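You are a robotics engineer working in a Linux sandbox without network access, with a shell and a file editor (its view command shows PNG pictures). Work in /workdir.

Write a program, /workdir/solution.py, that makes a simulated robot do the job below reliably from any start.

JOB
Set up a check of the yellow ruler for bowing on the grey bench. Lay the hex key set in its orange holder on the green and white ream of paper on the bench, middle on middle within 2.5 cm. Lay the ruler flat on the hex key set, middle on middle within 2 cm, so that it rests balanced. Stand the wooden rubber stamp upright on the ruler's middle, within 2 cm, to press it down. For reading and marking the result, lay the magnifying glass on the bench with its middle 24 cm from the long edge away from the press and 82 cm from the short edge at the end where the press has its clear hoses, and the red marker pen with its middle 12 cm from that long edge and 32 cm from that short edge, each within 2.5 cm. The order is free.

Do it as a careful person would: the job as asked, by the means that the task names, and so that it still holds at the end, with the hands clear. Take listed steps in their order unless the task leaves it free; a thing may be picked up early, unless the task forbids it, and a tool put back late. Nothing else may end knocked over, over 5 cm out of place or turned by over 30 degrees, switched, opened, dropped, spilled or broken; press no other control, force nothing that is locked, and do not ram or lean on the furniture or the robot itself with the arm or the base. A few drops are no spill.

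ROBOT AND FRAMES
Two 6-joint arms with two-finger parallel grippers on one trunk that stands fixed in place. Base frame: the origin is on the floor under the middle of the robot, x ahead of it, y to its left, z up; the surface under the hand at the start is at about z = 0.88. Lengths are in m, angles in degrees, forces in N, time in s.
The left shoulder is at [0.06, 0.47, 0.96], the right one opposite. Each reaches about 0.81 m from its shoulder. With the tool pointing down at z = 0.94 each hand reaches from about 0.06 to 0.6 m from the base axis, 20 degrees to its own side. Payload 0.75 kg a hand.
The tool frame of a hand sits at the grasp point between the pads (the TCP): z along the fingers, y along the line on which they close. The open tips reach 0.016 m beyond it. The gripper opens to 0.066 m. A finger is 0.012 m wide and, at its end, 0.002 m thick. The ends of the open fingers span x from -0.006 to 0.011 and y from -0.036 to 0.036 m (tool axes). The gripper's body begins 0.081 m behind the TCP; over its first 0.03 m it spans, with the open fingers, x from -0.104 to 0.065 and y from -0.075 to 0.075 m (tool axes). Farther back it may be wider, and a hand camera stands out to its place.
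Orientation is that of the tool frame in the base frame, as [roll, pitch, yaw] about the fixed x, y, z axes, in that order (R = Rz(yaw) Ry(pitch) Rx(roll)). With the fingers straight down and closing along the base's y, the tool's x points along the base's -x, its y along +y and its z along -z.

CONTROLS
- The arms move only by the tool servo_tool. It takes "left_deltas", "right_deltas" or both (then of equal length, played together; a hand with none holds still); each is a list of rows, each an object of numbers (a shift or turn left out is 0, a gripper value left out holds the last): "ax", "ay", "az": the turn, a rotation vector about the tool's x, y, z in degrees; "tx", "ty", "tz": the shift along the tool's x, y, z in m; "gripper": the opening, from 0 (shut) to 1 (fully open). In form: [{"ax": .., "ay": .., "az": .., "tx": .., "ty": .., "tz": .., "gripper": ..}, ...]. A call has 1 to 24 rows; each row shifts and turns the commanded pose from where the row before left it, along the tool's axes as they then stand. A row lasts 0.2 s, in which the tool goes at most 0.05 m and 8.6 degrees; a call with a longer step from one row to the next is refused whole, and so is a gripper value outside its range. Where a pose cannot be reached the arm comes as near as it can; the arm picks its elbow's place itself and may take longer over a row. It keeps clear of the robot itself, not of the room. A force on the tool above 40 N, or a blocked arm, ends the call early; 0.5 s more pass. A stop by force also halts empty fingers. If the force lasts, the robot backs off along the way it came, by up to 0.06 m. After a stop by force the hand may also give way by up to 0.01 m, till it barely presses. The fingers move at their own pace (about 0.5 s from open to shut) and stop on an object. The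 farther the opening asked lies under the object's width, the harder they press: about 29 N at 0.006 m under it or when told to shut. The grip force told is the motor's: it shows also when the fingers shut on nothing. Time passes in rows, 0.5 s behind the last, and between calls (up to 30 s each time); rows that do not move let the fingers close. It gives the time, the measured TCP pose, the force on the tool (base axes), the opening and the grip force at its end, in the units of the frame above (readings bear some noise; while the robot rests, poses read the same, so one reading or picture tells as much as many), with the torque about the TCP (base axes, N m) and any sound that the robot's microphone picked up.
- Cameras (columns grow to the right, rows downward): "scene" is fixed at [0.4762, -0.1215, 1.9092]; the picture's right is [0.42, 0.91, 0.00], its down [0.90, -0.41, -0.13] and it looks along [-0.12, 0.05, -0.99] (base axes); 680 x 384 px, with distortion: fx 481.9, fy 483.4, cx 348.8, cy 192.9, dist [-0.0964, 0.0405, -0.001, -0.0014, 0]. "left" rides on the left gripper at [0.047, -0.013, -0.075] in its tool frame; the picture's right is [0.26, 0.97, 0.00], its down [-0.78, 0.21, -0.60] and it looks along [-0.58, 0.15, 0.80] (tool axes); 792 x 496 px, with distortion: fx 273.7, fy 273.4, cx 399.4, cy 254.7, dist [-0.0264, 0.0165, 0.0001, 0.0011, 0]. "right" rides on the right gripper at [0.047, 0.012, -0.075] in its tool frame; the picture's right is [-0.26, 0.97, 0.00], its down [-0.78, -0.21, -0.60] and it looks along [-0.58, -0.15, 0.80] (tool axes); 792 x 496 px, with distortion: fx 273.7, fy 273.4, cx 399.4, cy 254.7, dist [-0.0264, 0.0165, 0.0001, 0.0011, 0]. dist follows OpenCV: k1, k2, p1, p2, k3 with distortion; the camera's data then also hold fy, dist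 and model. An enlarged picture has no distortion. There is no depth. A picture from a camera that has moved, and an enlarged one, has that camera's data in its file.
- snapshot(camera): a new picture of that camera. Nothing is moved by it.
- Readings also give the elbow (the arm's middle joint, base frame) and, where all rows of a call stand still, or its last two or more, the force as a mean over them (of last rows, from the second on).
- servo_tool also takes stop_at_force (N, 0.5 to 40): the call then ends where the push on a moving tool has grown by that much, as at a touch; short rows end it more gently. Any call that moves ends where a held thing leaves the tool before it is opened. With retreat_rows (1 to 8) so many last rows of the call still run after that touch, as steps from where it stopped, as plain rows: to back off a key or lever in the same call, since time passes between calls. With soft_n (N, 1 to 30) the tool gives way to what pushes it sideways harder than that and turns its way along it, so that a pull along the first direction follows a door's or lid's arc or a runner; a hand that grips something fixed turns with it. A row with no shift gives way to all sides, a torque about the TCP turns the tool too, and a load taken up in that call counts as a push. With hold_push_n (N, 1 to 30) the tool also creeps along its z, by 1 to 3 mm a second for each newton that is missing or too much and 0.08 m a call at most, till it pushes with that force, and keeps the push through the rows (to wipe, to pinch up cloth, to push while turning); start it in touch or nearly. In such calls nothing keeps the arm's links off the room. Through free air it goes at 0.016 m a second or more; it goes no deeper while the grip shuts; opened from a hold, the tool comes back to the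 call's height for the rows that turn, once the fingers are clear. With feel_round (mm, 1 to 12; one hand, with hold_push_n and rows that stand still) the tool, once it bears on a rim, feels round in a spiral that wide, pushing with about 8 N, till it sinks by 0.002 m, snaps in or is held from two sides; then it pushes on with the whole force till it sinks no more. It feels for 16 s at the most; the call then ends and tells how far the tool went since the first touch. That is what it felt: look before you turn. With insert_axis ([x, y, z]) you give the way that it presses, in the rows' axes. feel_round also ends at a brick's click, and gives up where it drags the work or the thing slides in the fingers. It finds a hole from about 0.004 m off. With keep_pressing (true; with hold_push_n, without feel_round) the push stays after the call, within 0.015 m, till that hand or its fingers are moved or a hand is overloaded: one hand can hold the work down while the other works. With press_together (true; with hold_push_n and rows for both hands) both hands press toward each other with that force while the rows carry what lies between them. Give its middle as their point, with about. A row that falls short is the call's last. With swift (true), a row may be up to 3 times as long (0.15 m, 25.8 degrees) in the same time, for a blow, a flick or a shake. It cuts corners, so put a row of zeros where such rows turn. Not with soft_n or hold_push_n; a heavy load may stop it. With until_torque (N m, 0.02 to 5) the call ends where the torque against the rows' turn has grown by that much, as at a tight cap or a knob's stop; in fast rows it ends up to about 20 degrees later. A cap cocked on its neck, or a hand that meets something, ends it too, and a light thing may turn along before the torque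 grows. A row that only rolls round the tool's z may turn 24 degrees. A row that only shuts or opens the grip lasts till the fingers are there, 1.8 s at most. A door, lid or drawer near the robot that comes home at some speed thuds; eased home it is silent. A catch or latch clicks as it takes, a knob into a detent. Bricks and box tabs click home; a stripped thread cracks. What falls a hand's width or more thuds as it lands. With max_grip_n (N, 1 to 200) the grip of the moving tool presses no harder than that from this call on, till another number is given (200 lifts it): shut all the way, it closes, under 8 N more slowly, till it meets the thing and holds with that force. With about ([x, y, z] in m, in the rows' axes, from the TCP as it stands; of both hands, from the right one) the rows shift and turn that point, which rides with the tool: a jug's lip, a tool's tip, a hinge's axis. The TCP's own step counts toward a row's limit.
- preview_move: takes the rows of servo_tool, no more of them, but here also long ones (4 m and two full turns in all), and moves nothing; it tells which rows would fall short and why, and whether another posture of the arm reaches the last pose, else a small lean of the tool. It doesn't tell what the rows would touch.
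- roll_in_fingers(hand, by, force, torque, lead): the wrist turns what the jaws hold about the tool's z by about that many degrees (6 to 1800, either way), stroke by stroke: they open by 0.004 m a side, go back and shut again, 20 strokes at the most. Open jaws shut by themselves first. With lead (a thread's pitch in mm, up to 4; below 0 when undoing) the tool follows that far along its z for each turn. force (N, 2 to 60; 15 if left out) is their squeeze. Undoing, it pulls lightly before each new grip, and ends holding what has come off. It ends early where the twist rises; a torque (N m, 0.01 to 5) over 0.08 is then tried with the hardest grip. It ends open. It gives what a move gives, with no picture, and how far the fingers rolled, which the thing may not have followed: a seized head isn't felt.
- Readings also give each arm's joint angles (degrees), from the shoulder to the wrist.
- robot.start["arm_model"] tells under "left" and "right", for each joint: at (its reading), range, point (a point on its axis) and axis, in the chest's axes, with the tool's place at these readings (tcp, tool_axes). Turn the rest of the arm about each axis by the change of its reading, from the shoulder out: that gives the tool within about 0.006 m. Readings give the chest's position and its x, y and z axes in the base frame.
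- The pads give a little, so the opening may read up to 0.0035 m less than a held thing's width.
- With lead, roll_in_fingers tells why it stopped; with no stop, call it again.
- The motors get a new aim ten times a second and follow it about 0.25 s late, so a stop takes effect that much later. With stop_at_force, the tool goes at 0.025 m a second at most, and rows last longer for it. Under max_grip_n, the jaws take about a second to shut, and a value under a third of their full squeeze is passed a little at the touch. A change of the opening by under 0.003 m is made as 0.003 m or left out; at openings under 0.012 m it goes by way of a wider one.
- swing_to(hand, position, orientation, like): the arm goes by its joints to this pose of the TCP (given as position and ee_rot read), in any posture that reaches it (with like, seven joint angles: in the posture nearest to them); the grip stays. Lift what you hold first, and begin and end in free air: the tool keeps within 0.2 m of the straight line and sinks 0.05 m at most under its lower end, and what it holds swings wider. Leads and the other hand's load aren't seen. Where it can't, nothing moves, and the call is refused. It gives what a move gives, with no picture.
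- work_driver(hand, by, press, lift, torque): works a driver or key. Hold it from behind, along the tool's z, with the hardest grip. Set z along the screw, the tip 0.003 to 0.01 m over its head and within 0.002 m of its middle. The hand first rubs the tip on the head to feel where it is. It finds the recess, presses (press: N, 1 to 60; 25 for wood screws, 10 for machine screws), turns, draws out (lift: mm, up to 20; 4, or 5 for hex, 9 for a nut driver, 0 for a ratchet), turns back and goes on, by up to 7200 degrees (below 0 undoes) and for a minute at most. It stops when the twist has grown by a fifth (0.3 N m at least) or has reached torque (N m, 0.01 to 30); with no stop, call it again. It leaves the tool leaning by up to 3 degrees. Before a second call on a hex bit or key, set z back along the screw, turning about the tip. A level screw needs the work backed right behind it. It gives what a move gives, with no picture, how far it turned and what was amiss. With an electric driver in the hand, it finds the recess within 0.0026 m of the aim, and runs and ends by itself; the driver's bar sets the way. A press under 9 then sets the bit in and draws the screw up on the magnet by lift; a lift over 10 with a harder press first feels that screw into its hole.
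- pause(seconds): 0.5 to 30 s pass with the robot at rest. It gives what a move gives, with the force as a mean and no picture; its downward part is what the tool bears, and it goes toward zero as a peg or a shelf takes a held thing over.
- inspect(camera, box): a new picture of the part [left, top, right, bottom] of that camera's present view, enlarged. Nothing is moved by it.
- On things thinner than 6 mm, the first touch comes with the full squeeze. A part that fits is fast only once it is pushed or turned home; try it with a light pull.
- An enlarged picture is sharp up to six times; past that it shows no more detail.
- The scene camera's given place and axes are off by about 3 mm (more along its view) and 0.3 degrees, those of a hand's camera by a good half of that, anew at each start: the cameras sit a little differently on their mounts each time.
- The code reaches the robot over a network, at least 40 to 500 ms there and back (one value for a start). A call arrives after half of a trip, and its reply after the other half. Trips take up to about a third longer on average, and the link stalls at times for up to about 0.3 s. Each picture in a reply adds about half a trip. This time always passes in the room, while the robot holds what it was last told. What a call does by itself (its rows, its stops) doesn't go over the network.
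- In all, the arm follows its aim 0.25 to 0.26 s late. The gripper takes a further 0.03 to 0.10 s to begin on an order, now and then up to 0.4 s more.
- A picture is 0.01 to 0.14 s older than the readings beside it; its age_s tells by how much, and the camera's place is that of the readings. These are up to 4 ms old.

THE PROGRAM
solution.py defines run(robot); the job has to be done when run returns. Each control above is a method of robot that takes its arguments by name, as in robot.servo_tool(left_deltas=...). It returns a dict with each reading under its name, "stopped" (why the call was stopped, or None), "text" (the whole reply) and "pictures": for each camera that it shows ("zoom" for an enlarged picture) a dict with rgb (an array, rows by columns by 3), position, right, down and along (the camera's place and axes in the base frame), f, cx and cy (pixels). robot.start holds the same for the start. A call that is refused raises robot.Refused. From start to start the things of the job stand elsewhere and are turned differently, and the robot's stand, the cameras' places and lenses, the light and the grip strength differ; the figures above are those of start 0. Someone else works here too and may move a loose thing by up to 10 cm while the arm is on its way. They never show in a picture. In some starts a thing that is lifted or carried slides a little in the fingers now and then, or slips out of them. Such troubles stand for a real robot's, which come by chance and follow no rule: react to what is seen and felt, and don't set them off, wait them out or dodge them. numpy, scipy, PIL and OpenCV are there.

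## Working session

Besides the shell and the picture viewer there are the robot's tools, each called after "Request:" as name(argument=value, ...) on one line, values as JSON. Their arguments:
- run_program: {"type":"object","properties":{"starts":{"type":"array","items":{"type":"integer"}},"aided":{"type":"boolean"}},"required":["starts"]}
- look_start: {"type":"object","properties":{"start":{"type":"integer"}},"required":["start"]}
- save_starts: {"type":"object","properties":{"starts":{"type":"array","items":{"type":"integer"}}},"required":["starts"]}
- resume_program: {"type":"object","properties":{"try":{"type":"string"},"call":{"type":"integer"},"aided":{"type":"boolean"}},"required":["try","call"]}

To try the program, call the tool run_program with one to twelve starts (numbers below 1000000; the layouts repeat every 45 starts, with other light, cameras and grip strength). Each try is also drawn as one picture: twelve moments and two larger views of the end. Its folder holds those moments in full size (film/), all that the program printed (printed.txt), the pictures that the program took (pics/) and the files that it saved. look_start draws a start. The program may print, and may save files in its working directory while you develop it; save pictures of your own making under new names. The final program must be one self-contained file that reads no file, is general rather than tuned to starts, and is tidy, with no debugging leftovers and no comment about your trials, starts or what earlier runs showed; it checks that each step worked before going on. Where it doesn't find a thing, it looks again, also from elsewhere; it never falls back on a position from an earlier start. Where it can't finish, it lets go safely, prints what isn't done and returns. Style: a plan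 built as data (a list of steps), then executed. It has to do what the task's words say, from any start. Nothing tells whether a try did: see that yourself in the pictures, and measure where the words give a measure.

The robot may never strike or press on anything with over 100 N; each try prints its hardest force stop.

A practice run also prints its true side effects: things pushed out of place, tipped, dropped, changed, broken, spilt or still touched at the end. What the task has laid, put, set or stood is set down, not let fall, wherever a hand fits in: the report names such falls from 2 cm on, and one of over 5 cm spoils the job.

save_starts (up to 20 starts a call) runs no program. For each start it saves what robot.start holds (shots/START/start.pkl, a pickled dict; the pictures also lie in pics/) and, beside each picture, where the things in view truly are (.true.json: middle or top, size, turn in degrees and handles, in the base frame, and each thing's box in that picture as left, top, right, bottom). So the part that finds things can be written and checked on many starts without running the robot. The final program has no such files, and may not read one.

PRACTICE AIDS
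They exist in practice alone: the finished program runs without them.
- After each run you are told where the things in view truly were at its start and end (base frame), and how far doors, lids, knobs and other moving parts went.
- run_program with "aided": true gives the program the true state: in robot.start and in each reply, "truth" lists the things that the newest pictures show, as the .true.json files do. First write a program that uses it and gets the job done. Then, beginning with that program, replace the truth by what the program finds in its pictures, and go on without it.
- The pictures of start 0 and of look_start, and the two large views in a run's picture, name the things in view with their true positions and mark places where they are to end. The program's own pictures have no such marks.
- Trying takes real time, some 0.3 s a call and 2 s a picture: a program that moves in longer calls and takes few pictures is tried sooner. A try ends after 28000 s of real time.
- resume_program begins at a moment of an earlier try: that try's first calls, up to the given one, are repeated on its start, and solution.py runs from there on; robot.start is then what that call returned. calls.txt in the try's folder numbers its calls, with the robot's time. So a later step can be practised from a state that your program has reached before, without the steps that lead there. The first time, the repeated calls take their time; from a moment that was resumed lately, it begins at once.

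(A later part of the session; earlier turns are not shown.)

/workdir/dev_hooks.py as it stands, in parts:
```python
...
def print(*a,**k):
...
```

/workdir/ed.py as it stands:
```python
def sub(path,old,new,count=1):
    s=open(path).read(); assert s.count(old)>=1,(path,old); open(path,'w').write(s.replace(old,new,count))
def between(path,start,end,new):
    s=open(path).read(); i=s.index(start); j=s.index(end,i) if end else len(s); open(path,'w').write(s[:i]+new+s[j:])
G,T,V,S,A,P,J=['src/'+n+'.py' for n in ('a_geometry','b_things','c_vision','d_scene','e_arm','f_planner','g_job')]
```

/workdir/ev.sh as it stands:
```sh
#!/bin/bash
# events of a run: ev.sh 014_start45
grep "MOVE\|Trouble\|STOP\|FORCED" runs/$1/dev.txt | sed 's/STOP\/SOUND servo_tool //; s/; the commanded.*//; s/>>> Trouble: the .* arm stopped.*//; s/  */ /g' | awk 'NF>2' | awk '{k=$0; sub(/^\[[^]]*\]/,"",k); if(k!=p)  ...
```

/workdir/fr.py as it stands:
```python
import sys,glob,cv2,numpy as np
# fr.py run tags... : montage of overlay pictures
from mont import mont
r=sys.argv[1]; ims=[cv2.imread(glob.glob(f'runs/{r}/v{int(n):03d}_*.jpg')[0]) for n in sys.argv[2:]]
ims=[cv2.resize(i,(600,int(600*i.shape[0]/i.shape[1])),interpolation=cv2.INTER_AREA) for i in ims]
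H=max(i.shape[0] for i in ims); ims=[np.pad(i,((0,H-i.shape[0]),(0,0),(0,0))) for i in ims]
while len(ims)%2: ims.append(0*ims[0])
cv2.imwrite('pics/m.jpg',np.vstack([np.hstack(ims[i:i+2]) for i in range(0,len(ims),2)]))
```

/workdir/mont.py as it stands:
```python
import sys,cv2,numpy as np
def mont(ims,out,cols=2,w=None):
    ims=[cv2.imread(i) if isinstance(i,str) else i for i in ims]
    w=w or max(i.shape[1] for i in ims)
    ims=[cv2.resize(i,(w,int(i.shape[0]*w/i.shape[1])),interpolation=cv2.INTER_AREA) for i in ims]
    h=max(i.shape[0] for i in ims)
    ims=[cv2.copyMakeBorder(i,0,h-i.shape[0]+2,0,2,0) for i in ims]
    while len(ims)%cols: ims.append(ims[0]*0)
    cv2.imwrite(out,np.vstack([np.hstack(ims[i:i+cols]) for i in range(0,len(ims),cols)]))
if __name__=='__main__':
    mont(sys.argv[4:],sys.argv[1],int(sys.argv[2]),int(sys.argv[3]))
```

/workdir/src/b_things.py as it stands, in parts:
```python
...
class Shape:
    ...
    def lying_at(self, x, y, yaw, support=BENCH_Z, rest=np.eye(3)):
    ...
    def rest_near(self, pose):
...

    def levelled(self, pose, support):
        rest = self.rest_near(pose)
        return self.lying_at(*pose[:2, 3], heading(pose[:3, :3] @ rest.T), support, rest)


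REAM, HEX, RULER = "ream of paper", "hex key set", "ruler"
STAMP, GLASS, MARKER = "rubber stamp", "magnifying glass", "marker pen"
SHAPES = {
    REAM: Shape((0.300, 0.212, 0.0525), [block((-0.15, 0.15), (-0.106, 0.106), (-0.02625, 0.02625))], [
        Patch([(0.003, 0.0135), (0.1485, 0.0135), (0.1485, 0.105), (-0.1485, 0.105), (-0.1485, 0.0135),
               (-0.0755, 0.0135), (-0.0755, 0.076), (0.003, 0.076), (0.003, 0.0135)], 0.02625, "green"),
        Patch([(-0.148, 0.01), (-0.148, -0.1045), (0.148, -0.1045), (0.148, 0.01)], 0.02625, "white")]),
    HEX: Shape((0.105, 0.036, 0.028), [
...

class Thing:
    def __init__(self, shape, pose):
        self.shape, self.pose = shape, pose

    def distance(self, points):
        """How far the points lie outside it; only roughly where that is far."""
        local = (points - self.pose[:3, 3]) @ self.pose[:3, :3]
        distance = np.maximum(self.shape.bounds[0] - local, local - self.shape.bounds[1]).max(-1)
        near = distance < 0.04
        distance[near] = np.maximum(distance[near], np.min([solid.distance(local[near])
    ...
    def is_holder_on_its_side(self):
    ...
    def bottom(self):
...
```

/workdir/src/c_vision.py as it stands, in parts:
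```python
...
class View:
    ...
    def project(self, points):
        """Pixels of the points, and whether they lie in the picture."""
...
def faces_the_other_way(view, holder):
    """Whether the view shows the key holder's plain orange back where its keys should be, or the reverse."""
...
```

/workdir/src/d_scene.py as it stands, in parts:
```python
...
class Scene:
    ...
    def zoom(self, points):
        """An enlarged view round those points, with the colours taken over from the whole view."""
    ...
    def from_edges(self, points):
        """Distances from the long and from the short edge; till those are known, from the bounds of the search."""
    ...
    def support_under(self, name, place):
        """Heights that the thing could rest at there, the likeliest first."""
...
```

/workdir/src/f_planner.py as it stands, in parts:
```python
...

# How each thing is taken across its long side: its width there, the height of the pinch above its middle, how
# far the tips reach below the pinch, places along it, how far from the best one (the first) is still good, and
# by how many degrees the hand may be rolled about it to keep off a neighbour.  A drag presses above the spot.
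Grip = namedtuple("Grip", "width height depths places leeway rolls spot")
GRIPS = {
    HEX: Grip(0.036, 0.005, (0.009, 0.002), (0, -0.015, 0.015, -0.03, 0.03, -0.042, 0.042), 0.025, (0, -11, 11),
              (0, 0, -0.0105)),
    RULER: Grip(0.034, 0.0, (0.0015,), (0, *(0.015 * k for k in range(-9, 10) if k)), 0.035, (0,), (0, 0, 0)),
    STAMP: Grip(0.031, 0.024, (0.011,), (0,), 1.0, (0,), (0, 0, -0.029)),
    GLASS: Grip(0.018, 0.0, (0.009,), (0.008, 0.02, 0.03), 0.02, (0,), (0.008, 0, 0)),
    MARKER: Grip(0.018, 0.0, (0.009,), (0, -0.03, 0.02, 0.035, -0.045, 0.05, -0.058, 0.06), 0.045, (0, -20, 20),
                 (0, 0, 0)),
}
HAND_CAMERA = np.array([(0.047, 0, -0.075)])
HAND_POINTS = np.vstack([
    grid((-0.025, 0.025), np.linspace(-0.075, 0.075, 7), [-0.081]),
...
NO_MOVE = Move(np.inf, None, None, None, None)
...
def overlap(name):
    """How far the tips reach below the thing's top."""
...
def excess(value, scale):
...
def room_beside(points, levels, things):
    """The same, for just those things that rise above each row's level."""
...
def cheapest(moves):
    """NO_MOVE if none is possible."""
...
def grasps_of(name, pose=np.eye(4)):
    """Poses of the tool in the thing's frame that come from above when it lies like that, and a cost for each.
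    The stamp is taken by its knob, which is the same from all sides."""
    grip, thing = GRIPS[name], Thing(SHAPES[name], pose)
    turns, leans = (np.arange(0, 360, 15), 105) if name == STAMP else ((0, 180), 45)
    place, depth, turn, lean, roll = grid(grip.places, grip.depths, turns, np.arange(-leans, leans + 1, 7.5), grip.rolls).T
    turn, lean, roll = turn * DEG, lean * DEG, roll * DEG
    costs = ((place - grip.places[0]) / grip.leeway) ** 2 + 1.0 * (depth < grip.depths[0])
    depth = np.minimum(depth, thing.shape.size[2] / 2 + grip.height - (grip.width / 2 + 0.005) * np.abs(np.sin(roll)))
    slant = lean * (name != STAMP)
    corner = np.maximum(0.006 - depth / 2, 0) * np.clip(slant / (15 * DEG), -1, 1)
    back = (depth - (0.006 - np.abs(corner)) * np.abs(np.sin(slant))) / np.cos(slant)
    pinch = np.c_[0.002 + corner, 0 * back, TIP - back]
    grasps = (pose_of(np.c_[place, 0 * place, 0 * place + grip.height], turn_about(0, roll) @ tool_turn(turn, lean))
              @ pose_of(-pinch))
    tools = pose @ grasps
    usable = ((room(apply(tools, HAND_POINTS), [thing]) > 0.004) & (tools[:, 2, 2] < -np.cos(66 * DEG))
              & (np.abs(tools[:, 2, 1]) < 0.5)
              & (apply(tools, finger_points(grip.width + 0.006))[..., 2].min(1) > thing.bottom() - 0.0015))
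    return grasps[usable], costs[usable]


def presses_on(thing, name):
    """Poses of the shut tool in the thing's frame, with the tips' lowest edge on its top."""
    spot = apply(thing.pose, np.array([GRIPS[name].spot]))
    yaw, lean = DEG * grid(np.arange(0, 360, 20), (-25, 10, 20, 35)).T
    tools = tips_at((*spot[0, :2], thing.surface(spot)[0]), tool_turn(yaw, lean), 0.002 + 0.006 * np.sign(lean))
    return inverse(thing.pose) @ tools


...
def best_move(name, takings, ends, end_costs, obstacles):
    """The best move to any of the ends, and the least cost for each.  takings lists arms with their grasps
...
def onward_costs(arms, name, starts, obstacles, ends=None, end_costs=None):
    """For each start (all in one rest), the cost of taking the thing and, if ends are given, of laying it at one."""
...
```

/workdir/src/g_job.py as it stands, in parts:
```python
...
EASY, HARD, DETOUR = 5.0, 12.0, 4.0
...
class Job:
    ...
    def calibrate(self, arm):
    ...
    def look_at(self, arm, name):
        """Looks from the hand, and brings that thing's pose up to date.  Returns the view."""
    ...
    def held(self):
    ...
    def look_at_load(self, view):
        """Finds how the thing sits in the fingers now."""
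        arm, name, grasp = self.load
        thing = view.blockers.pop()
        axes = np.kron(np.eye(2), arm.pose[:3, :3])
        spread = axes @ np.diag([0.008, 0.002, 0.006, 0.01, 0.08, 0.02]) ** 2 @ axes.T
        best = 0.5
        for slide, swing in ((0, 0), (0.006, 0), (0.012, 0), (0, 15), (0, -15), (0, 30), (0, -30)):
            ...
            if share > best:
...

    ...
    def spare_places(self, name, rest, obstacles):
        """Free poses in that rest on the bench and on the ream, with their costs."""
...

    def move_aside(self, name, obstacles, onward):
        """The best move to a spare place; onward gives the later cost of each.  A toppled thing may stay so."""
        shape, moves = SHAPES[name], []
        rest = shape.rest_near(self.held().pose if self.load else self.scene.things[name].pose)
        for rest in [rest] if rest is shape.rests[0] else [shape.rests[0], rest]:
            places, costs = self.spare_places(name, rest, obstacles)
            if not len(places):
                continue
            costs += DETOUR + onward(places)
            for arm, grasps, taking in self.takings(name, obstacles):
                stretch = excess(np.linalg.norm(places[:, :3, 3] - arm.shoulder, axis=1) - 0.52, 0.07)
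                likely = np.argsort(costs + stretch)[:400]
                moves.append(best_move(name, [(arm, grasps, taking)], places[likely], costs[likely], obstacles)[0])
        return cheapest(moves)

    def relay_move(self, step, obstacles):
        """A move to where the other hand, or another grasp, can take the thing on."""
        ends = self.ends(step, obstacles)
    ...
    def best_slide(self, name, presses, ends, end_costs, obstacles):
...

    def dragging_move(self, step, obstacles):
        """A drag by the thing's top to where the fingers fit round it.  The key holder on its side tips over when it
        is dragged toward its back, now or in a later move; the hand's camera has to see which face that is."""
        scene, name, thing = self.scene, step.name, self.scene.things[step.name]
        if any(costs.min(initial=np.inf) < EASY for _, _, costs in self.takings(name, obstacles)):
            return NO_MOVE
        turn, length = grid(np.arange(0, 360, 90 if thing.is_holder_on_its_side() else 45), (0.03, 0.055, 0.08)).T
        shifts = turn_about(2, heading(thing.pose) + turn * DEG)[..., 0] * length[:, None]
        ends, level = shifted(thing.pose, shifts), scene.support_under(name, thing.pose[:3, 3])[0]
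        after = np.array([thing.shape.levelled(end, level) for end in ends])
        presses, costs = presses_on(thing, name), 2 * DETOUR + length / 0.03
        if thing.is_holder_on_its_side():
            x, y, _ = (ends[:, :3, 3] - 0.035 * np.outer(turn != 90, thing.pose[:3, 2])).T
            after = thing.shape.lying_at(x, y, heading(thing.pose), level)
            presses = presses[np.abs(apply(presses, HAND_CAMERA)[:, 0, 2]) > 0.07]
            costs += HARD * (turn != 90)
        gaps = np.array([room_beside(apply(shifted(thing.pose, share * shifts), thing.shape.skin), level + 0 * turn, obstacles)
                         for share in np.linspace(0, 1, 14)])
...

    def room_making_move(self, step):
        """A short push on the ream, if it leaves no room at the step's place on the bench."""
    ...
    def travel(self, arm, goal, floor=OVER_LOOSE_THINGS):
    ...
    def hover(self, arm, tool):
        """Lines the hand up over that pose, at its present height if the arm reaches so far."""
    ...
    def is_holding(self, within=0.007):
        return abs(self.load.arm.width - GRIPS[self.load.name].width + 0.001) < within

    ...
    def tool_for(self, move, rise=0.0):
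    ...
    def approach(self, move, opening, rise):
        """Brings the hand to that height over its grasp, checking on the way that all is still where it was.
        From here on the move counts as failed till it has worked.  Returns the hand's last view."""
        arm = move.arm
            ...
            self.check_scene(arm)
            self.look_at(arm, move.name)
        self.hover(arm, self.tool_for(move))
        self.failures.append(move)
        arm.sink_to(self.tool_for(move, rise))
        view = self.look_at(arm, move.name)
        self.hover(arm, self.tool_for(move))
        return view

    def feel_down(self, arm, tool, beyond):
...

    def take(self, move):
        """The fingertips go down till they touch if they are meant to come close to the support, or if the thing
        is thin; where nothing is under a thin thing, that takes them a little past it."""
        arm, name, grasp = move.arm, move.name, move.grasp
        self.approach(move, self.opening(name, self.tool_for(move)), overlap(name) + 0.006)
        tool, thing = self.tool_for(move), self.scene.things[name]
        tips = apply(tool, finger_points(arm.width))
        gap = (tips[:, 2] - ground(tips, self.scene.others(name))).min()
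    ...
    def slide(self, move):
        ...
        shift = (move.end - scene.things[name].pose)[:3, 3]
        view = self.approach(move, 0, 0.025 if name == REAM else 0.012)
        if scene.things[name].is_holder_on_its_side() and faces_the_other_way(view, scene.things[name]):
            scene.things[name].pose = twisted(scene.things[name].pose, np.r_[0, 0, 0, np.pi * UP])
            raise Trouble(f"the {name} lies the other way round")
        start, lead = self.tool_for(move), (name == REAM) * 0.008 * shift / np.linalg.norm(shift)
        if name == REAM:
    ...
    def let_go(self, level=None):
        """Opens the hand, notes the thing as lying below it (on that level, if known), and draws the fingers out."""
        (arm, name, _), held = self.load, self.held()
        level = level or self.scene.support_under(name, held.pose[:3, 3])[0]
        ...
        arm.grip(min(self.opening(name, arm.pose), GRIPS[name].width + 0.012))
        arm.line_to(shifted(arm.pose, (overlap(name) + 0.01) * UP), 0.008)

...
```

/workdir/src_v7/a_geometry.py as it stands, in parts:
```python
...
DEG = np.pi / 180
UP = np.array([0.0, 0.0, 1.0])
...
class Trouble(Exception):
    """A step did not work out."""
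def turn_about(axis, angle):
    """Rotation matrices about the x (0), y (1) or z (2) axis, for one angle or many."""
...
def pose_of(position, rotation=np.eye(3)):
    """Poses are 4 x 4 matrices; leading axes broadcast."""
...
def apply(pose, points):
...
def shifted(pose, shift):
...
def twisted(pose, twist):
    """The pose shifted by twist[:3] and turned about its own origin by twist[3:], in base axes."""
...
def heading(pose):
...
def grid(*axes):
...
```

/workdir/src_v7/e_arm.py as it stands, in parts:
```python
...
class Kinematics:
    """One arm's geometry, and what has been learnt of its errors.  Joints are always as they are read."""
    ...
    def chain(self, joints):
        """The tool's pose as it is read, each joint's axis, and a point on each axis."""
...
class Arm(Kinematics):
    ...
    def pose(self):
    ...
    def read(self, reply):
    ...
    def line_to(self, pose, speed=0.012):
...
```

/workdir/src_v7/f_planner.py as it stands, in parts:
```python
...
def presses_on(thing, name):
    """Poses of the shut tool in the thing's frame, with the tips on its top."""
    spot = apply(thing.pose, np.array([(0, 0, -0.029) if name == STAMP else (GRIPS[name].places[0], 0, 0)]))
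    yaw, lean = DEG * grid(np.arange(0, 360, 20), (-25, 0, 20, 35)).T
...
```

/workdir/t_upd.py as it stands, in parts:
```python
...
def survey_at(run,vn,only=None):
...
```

```bash
cd /workdir && ./ev.sh 036_start228 | cut -c1-110 | head -12;  grep "survey" runs/036_start228/dev.txt | sed 's/rea.*hex:/ hex:/; s/rul.*//; s/mar.*//; s/mag.*//' | cut -c1-110 | awk '{print $5}' | head -16| tr '\n' ';'; grep "touch z" runs/036_start228/dev.txt | cut -c1-110 | head -8; python3 - <<'E'
import pickle,numpy as np
from lib import *
L=pickle.load(open('runs/036_start228/lag.pkl','rb')); K=Kinematics(1)
import re
calls=[int(re.match(r'\[(\d+)',l)[1]) for l in open('runs/036_start228/dev.txt') if 'touch z' in l]
for c in calls[1:3]:
    seq=[l for l in L if c<=l['call']<c+16]; p0=K.chain(seq[0]['after'])[0][:3,3]
    for l in seq[:13]: print(l['call'],'aim',((K.chain(l['path'][-1])[0][:3,3]-p0)*1e3).round(1),'got',((K.chain(l['after'])[0][:3,3]-p0)*1e3).round(1))
E
```

```text
[13 t322] MOVE hex key set left cost 9.5 SLIDE lean 125 up 0 roll -29 s -1 to [544.8 124.4 898. ] yaw 1
[27 t360] >>> Trouble: the hex key set lies the other way round.
[37 t370] MOVE hex key set left cost 22.5 SLIDE lean -55 up 0 roll 9 s 0 to [544.2 149.4 898. ] yaw -179
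[92 t437] MOVE hex key set left cost 9.4 SLIDE lean 110 up 0 roll 17 s -1 to [524.8 173.5 898. ] yaw 27
[105 t468] >>> Trouble: the hex key set lies the other way round.
[115 t478] MOVE hex key set left cost 13.0 SLIDE lean -55 up 0 roll 3 s 0 to [552.1 120.1 898. ] yaw -153
[162 t536] MOVE hex key set left cost 10.2 SLIDE lean 110 up 0 roll -6 s 0 to [525.9 170.4 898. ] yaw 24
[175 t566] >>> Trouble: the hex key set lies the other way round.
[185 t576] MOVE hex key set left cost 12.8 SLIDE lean -55 up 0 roll -14 s -1 to [550.6 115.7 898. ] yaw -156
[230 t632] MOVE hex key set left cost 10.7 SLIDE lean 125 up 0 roll 29 s 1 to [530.1 163.3 898. ] yaw 19
[243 t664] >>> Trouble: the hex key set lies the other way round.
[253 t673] MOVE hex key set left cost 15.4 SLIDE lean -55 up 0 roll 11 s 1 to [549.5 106.5 898. ] yaw -161
hex:0.545,0.094,0.880,1RP[90.;hex:0.545,0.094,0.880,-179RP[90.;hex:0.538,0.147,0.880,27RP[90.;hex:0.538,0.147,0.880,-153RP[90.;hex:0.538,0.143,0.880,24RP[90.;hex:0.538,0.143,0.880,-156RP[90.;hex:0.540,0.135,0.880,19RP[90.;hex:0.540,0.135,0.880,-161RP[90.;hex:0.541,0.133,0.880,17RP[90.;hex:0.541,0.133,0.880,-163RP[90.;hex:0.541,0.129,0.880,14RP[90.;hex:0.541,0.129,0.880,-166RP[90.;hex:0.541,0.127,0.880,13RP[90.;hex:0.541,0.127,0.880,-167RP[90.;hex:0.542,0.124,0.880,9RP[90.;hex:0.542,0.124,0.880,-171RP[90.;[59 t408]     touch z [11.5  9.4  7.8  6.7  4.8  3.2  3.2  3.1] xy [ 0.4 -1.2]
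[138 t515]     touch z [9.6 7.2 6.5 4.9 3.6 3.3 4. ] xy [ 0.4 -1.3]
[206 t611]     touch z [10.3  7.8  6.7  4.2  3.4  3.5  3.6] xy [-0.1 -2.6]
[274 t709]     touch z [10.4  9.2  7.1  5.1  3.4  3.5  3.2] xy [ 1.7 -1.3]
[342 t805]     touch z [9.3 7.6 5.2 3.6 3.5 3.3 3.3] xy [ 1.  -1.5]
[410 t901]     touch z [9.6 9.  7.5 5.4 3.5 3.4 2.9] xy [-0.2 -1.6]
[481 t1001]     touch z [9.1 7.9 6.  3.5 3.5 3.4 3.1] xy [ 0.9 -2.2]
[549 t1098]     touch z [9.  7.4 4.7 4.5 3.3 3.3 3.1] xy [ 0.9 -1.9]
138 aim [-0.3  1.3 -6.5] got [0. 0. 0.]
139 aim [  2.1  -3.4 -10. ] got [ 3.  -5.5 -0.6]
140 aim [  3.9  -7.  -10. ] got [ 3.9 -7.6 -6.8]
141 aim [  5.6 -10.5 -10. ] got [  5.6 -10.8  -9.3]
142 aim [  7.4 -14.1  -9.9] got [  7.  -13.8  -9.2]
143 aim [  9.2 -17.7  -9.9] got [  9.2 -17.2  -8.6]
144 aim [ 10.9 -21.3  -9.8] got [ 10.6 -21.2  -8.6]
145 aim [ 12.7 -24.9  -9.8] got [ 11.8 -24.4  -8.4]
146 aim [ 14.5 -28.4  -9.7] got [ 14.2 -27.8  -7.9]
147 aim [ 14.2 -27.8  -7.9] got [ 14.  -27.8  -7.7]
148 aim [ 13.3 -28.1  12.4] got [ 12.9 -27.6  10.7]
150 aim [-458.6  137.   173.9] got [-457.8  135.4  172.4]
206 aim [ 0.1  2.5 -5.5] got [0. 0. 0.]
207 aim [  1.9  -3.5 -10. ] got [ 2.3 -5.8 -0.2]
208 aim [  3.5  -7.2 -10. ] got [ 3.9 -7.7 -4.8]
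209 aim [  5.1 -10.8  -9.9] got [  5.7 -10.8  -6.8]
210 aim [  6.7 -14.5  -9.9] got [  6.8 -14.   -8.5]
211 aim [  8.2 -18.1  -9.8] got [  8.3 -17.5  -8.8]
212 aim [  9.8 -21.7  -9.7] got [  9.8 -21.2  -8.9]
213 aim [ 11.3 -25.4  -9.7] got [ 10.9 -25.1  -8.4]
214 aim [ 12.9 -29.   -9.6] got [ 12.6 -28.5  -9. ]
215 aim [ 12.6 -28.5  -9. ] got [ 12.7 -28.9  -7.9]
216 aim [ 12.  -29.   12.3] got [ 12.1 -28.9  10.4]
218 aim [-459.1  143.5  172.3] got [-457.3  143.5  172.4]
```

```bash
cd /workdir && cat > p1.py <<'E'
exec(open('ed.py').read())
between(P,'# How each thing is taken','HAND_POINTS =','''# How each thing is taken across its long side: its width there, the height of the pinch above its middle, how
# far the tips reach below the pinch, places along it, how far from the best one (the first) is still good, and
# by how many degrees the hand may be rolled about it to keep off a neighbour.
Grip = namedtuple("Grip", "width height depths places leeway rolls")
GRIPS = {
    HEX: Grip(0.036, 0.005, (0.009, 0.002), (0, -0.015, 0.015, -0.03, 0.03, -0.042, 0.042), 0.025, (0, -11, 11)),
    RULER: Grip(0.034, 0.0, (0.0015,), (0, *(0.015 * k for k in range(-9, 10) if k)), 0.035, (0,)),
    STAMP: Grip(0.031, 0.024, (0.011,), (0,), 1.0, (0,)),
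    GLASS: Grip(0.018, 0.0, (0.009,), (0.008, 0.02, 0.03), 0.02, (0,)),
    MARKER: Grip(0.018, 0.0, (0.009,), (0, -0.03, 0.02, 0.035, -0.045, 0.05, -0.058, 0.06), 0.045, (0, -20, 20)),
}
''')
sub(P,'np.array([GRIPS[name].spot])','np.array([(0, 0, -0.029) if name == STAMP else (GRIPS[name].places[0], 0, 0)])')
sub(P,'''    The stamp is taken by its knob, which is the same from all sides."""''','''    The stamp is taken by its knob, which is the same from all sides, and a toppled key holder by its upper rail."""''')
sub(P,'''    tools = pose @ grasps
''','''    if thing.is_holder_on_its_side():
        grasps = pose_of((0, 0.007, 0), thing.shape.rests[1].T) @ grasps
    tools = pose @ grasps
''')
sub(T,'''class Thing:
''','''# Set down like this, on an edge of its back, the key holder drops flat.
HOLDER_ON_EDGE = turn_about(0, 35 * DEG)


class Thing:
''')
sub(T,'''    def levelled(self, pose, support):
        rest = self.rest_near(pose)
        return self.lying_at(*pose[:2, 3], heading(pose[:3, :3] @ rest.T), support, rest)''','''    def levelled(self, pose, support):
        rest = self.rest_near(pose)
        return self.lying_at(*pose[:2, 3], heading(pose[:3, :3] @ rest.T), support, rest)''')
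between(J,'    def move_aside(','    def relay_move(','''    def move_aside(self, name, obstacles, onward):
        """The best move to a spare place; onward gives the later cost of each.  A toppled thing may stay so."""
        shape, moves, takings = SHAPES[name], [], self.takings(name, obstacles)
        rest = shape.rest_near(self.held().pose if self.load else self.scene.things[name].pose)
        on_edge = is_sideways(takings[0][1]).any()
        for rest in [HOLDER_ON_EDGE] if on_edge else [rest] if rest is shape.rests[0] else [shape.rests[0], rest]:
            places, costs = self.spare_places(name, rest, obstacles)
            if not len(places):
                continue
            costs += DETOUR + onward(places @ pose_of(0 * UP, rest.T) if on_edge else places)
            for arm, grasps, taking in takings:
                stretch = excess(np.linalg.norm(places[:, :3, 3] - arm.shoulder, axis=1) - 0.52, 0.07)
                likely = np.argsort(costs + stretch)[:400]
                moves.append(best_move(name, [(arm, grasps, taking)], places[likely], costs[likely], obstacles)[0])
        return cheapest(moves)

''')
sub(P,'''def presses_on(''','''def is_sideways(grasps):
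    """Whether the fingers close on the thing's top and bottom."""
    return np.abs(grasps[..., 2, 1]) > 0.7


def presses_on(''')
between(J,'    def dragging_move(','    def room_making_move(','''    def dragging_move(self, step, obstacles):
        """A drag by the thing's top to where the fingers fit round it."""
        scene, name, thing = self.scene, step.name, self.scene.things[step.name]
        if any(costs.min(initial=np.inf) < EASY for _, _, costs in self.takings(name, obstacles)):
            return NO_MOVE
        turn, length = grid(DEG * np.arange(0, 360, 45), (0.03, 0.055)).T
        shifts = turn_about(2, heading(thing.pose) + turn)[..., 0] * length[:, None]
        ends, level = shifted(thing.pose, shifts), scene.support_under(name, thing.pose[:3, 3])[0]
        skins = [apply(shifted(thing.pose, share * shifts), thing.shape.skin) for share in np.linspace(0, 1, 12)]
        gaps = np.array([room_beside(skin, level + 0 * turn, obstacles) for skin in skins])
        free = ((gaps.min(0) > np.minimum(gaps[0], 0.004) - 0.002) & (scene.from_edges(ends[:, :3, 3]).min(1) > 0.04)
                & [scene.support_under(name, place)[0] == level for place in ends[:, :3, 3]])
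        after = np.array([thing.shape.levelled(end, level) for end in ends])
        costs = 2 * DETOUR + length / 0.03 + onward_costs(self.arms, name, after, obstacles)
        return self.best_slide(name, presses_on(thing, name), ends, np.where(free, costs, np.inf), obstacles)

''')
sub(J,'''        return abs(self.load.arm.width - GRIPS[self.load.name].width + 0.001) < within''','''        arm, name, grasp = self.load
        return abs(arm.width - (SHAPES[name].size[2] if is_sideways(grasp) else GRIPS[name].width) + 0.001) < within''')
sub(J,'''  Returns the hand's last view."""''','''"""''')
sub(J,'''        view = self.look_at(arm, move.name)
        self.hover(arm, self.tool_for(move))
        return view
''','''        self.look_at(arm, move.name)
        self.hover(arm, self.tool_for(move))
''')
between(J,'        view = self.approach(move, 0,','        start, lead =','''        self.approach(move, 0, 0.025 if name == REAM else 0.012)
''')
sub(J,'''    def take(self, move):''','''    def check_faces(self, move):
        """Looks at the toppled key holder from its free side, to learn which way it has to be rolled."""
        holder, ream = self.scene.things[HEX], self.scene.things[REAM]
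        side = holder.pose[:3, 2] * np.sign((holder.pose - ream.pose)[:3, 3] @ holder.pose[:3, 2])
        self.calibrate(move.arm)
        self.travel(move.arm, shifted(self.tool_for(move, 0.06), 0.07 * side))
        if faces_the_other_way(self.look_at(move.arm, HEX), self.scene.things[HEX]):
            self.scene.things[HEX] = Thing(holder.shape, twisted(holder.pose, np.r_[0, 0, 0, np.pi * UP]))
            raise Trouble(f"the {HEX} lies the other way round")

    def take(self, move):''')
sub(J,'''        arm, name, grasp = move.arm, move.name, move.grasp
''','''        arm, name, grasp = move.arm, move.name, move.grasp
        if is_sideways(grasp):
            self.check_faces(move)
''')
sub(J,'''and draws the fingers out."""''','''and draws the fingers out
        along their pads."""''')
sub(J,'''        arm.line_to(shifted(arm.pose, (overlap(name) + 0.01) * UP), 0.008)''','''        out = UP - arm.pose[2, 1] * arm.pose[:3, 1]
        arm.line_to(shifted(arm.pose, (overlap(name) + 0.01) * out / np.linalg.norm(out)), 0.008)''')
E
python3 p1.py && python3 build.py dev
```

```text
1979 lines
```

Request:
resume_program(try="035_start228", call=255)

```text
start 228: the program ran to its end; ended at 644 s after 270 calls; force stops 0; side effects: none; picture: runs/037_start228/film.png
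truly, at the start (base frame, m): hex key set middle [0.492, 0.14, 0.894], turned -180.0 degrees; ream of paper middle [0.52, -0.06, 0.906], turned 180.0 degrees; ruler middle [0.39, -0.206, 0.881], turned -180.0 degrees; rubber stamp middle [0.381, -0.28, 0.919], turned -180.0 degrees; magnifying glass middle [0.436, -0.487, 0.889], turned -180.0 degrees; layout bench top [0.62, -0.38, 0.88], turned -180.0 degrees; marker pen middle [0.391, 0.341, 0.889], turned -180.0 degrees
truly, at the end (base frame, m): hex key set middle [0.522, -0.06, 0.946], turned 60.0 degrees; ream of paper middle [0.52, -0.06, 0.906], turned 180.0 degrees; ruler middle [0.521, -0.061, 0.962], turned -170.0 degrees; rubber stamp middle [0.52, -0.061, 1.002], turned -179.0 degrees; magnifying glass middle [0.504, -0.408, 0.889], turned -110.0 degrees; layout bench top [0.62, -0.38, 0.88], turned -180.0 degrees; marker pen middle [0.39, 0.096, 0.89], turned -180.0 degrees
truly, parts that move: air blast knob turns from -120 (shut) to 120 (open) degrees: 0 at the start, 0 to 0 on the way, 0 at the end
Trouble: the hex key set lies the other way round.
All is done.
```

```bash
cd /workdir && ./ev.sh 037_start228 | cut -c1-120; sed -n '1,/MOVE ruler/p' runs/037_start228/dev.txt | grep "touch\|grip\|load v\|survey" | sed 's/rea.*hex:/ hex:/' | cut -c1-130 | head -14; python3 fr.py 037_start228 $(grep -o "load v[0-9]*" runs/037_start228/dev.txt | head -2 | cut -c7-)
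```

```text
[13 t322] MOVE hex key set left cost 12.0 lean -86 up 1 roll 90 s -18 to [320. -0. 901.8] yaw 80
[18 t354] >>> Trouble: the hex key set lies the other way round.
[28 t365] MOVE hex key set left cost 8.9 lean 15 up 1 roll 79 s -1 to [320. -50. 901.8] yaw 80
[95 t450] MOVE hex key set right cost 0.7 lean 30 up 1 roll 0 s -1 to [521.5 -61.8 946.5] yaw 60
[150 t517] MOVE ruler right cost 2.9 lean 23 up 1 roll 0 s -44 to [523.2 -61.3 962. ] yaw 10
[208 t580] MOVE rubber stamp right cost 0.7 lean 38 up 1 roll 0 s -1 to [ 522. -62.3 1002.5] yaw 0
[13 t322] survey v1   hex:0.545,0.094,0.880,1RP[90.  0.] rul:0.391,-0.207,0.880,0 rub:0.383,-0.280,0.880,0 mag:0.507,-0.406,0.880,
[28 t365] survey v4   hex:0.545,0.094,0.880,-179RP[90.  0.] rul:0.391,-0.207,0.880,0 rub:0.383,-0.280,0.880,0 mag:0.507,-0.406,0.8
[32 t385]     grip 48.0 -> 47.5 f 0.1 moved [ 1.1 -0.3  0.8 -0.2 -0.2  0. ]
[52 t405]     grip 0.0 -> 28.3 f 32.6 moved [ 0.3 -0.4 -1.4  0.1 -0.4 -0.1]
[56 t412]     load v13 share 0.8391151774189763 change in tool axes [-0.9 -0.1 -0.8  0.  -1.5 -0.6] width 28.1
[67 t423]     load v15 share 0.7844797890993346 change in tool axes [-0.2  0.2  0.2  0.   0.6 -0.3] width 28.1
[81 t438]     touch z [12.1 12.5 12.2 10.9  8.3  5.4  3.6  1.9  2.   1.9] xy [-0.7 -1.7]
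[83 t440]     grip 48.0 -> 48.0 f 0.1 moved [-0.5  0.7  2.4 -0.2 -0.2 -0.2]
[95 t450] survey v16   hex:0.300,-0.047,0.880,79
[98 t460]     grip 58.0 -> 58.3 f 0.1 moved [ 0.1 -0.   0.  -0.2  0.1  0. ]
[114 t478]     grip 0.0 -> 35.5 f 33.2 moved [ 0.4  0.4 -0.1  0.1 -0.1 -0.6]
[118 t484]     load v25 share 0.9441113648615198 change in tool axes [-0.2 -0.2  0.2  0.   0.5  0.2] width 35.5
[124 t490]     load v27 share 0.9440819461887451 change in tool axes [ 0.  -0.  -0.   0.   0.1  0. ] width 35.5
[137 t504]     touch z [11.2 10.9 10.1  9.   6.   3.5  1.9  1.  -0.9 -1.2 -1.2] xy [1.5 0.7]
```

View /workdir/pics/m.jpg

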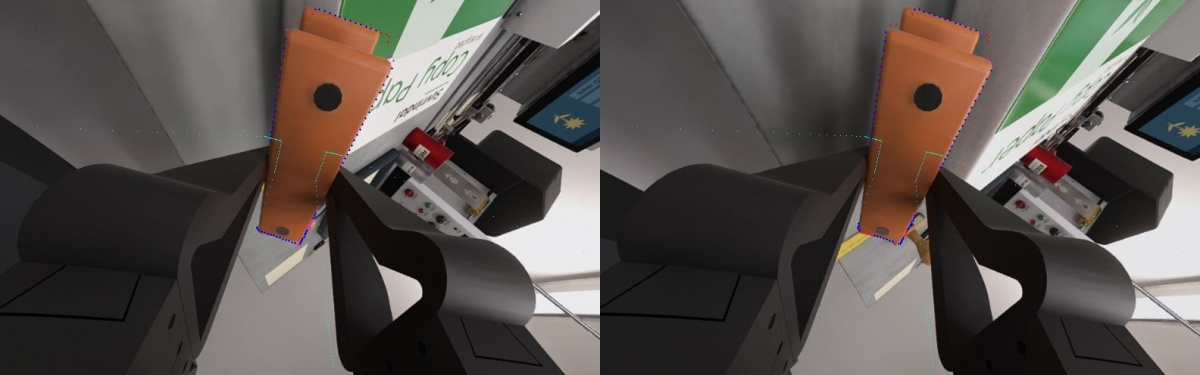

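```bash
cd /workdir && python3 t_upd.py 035_start212:95 rub | head -30; python3 - <<'E'
import cv2,glob
from t_upd import *
S=survey_at('035_start212',95); v=S.zoom(np.array([[.47,-.15,.95],[.53,-.08,.95]])); print(v.focal)
c=v.project(np.array([.5,-.115,.95]))[0].astype(int); r=int(v.focal[0]*.09); im=v.image[max(0,c[1]-r):c[1]+r,max(0,c[0]-r):c[0]+r,::-1]
cv2.imwrite('pics/m.jpg',cv2.resize(im,(600,600*im.shape[0]//im.shape[1])))
E
```

```text
    rub [ 500. -123.  972.] rpy [  0.   0. 150.] -> 0.3 [ 497. -126.  972.] rpy [  0.   0. 143.] 2237
    rub [ 486.  -57. 1002.] rpy [ 0.  0. 50.] -> 0.23 [476. -47. 985.] rpy [174. -76. 121.] 2237
    rub [479. -60. 972.] rpy [ 0.  0. 50.] -> 0.29 [ 484.  -65. 1001.] rpy [  1.  -5. 128.] 2237
    rub [ 804. -384.  919.] rpy [ 0.  0. 30.] -> 0.01 [ 801. -383.  919.] rpy [ 0.  0. 76.] 2705
    rub [ 525. -122.  948.] rpy [ 90.   0. 120.] -> 0.19 [ 519. -108.  948.] rpy [ 90.   0. 127.] 2237
    rub [ 486. -148.  948.] rpy [ 90.   0. -50.] -> 0.24 [ 474. -140.  948.] rpy [ 90.   0. -56.] 2237
    rub [491. -74. 948.] rpy [90.  0. 60.] -> 0.2 [503. -73. 970.] rpy [ -2. -77.  27.] 2237
    rub [ 483. -121.  955.] rpy [180.  73. -20.] -> 0.18 [ 485. -123.  955.] rpy [-180.   73.  -20.] 2237
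    rub [ 526. -140.  955.] rpy [180.  73. 160.] -> 0.09 [ 532. -144.  955.] rpy [180.  73. 159.] 2237
    rub [487. -48. 986.] rpy [-180.   73. -130.] -> 0.09 [492. -36. 986.] rpy [-180.   73. -127.] 2237
    rub [480. -50. 955.] rpy [-180.   73. -130.] -> 0.06 [485. -61. 972.] rpy [ 92.  43. 179.] 2237
    rub [ 500. -123.  972.] rpy [  0.   0. 150.] -> 0.3 [ 497. -126.  972.] rpy [  0.   0. 143.] 2237
    rub [ 486.  -57. 1002.] rpy [ 0.  0. 50.] -> 0.23 [476. -47. 985.] rpy [174. -76. 121.] 2237
    rub [479. -60. 972.] rpy [ 0.  0. 50.] -> 0.29 [ 484.  -65. 1001.] rpy [  1.  -5. 128.] 2237
    rub [ 804. -384.  919.] rpy [ 0.  0. 30.] -> 0.01 [ 801. -383.  919.] rpy [ 0.  0. 76.] 2705
    rub [ 525. -122.  948.] rpy [ 90.   0. 120.] -> 0.19 [ 519. -108.  948.] rpy [ 90.   0. 127.] 2237
    rub [ 486. -148.  948.] rpy [ 90.   0. -50.] -> 0.24 [ 474. -140.  948.] rpy [ 90.   0. -56.] 2237
    rub [491. -74. 948.] rpy [90.  0. 60.] -> 0.2 [503. -73. 970.] rpy [ -2. -77.  27.] 2237
    rub [ 483. -121.  955.] rpy [180.  73. -20.] -> 0.18 [ 485. -123.  955.] rpy [-180.   73.  -20.] 2237
    rub [ 526. -140.  955.] rpy [180.  73. 160.] -> 0.09 [ 532. -144.  955.] rpy [180.  73. 159.] 2237
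    rub [487. -48. 986.] rpy [-180.   73. -130.] -> 0.09 [492. -36. 986.] rpy [-180.   73. -127.] 2237
    rub [480. -50. 955.] rpy [-180.   73. -130.] -> 0.06 [485. -61. 972.] rpy [ 92.  43. 179.] 2237
rea [451. -42. 906.] rpy [  0.   0. 176.]
hex [451. -42. 946.] rpy [  0.   0. -54.]
mar [337. 144. 889.] rpy [  0.   0. -43.]
rul [449. -43. 962.] rpy [ 0.  0. 45.]
mag [ 448. -358.  889.] rpy [  0.   0. -93.]
[2237. 2237.][ WARN:0@0.836] global loadsave.cpp:1063 imwrite_ Unsupported depth image for selected encoder is fallbacked to CV_8U.
```

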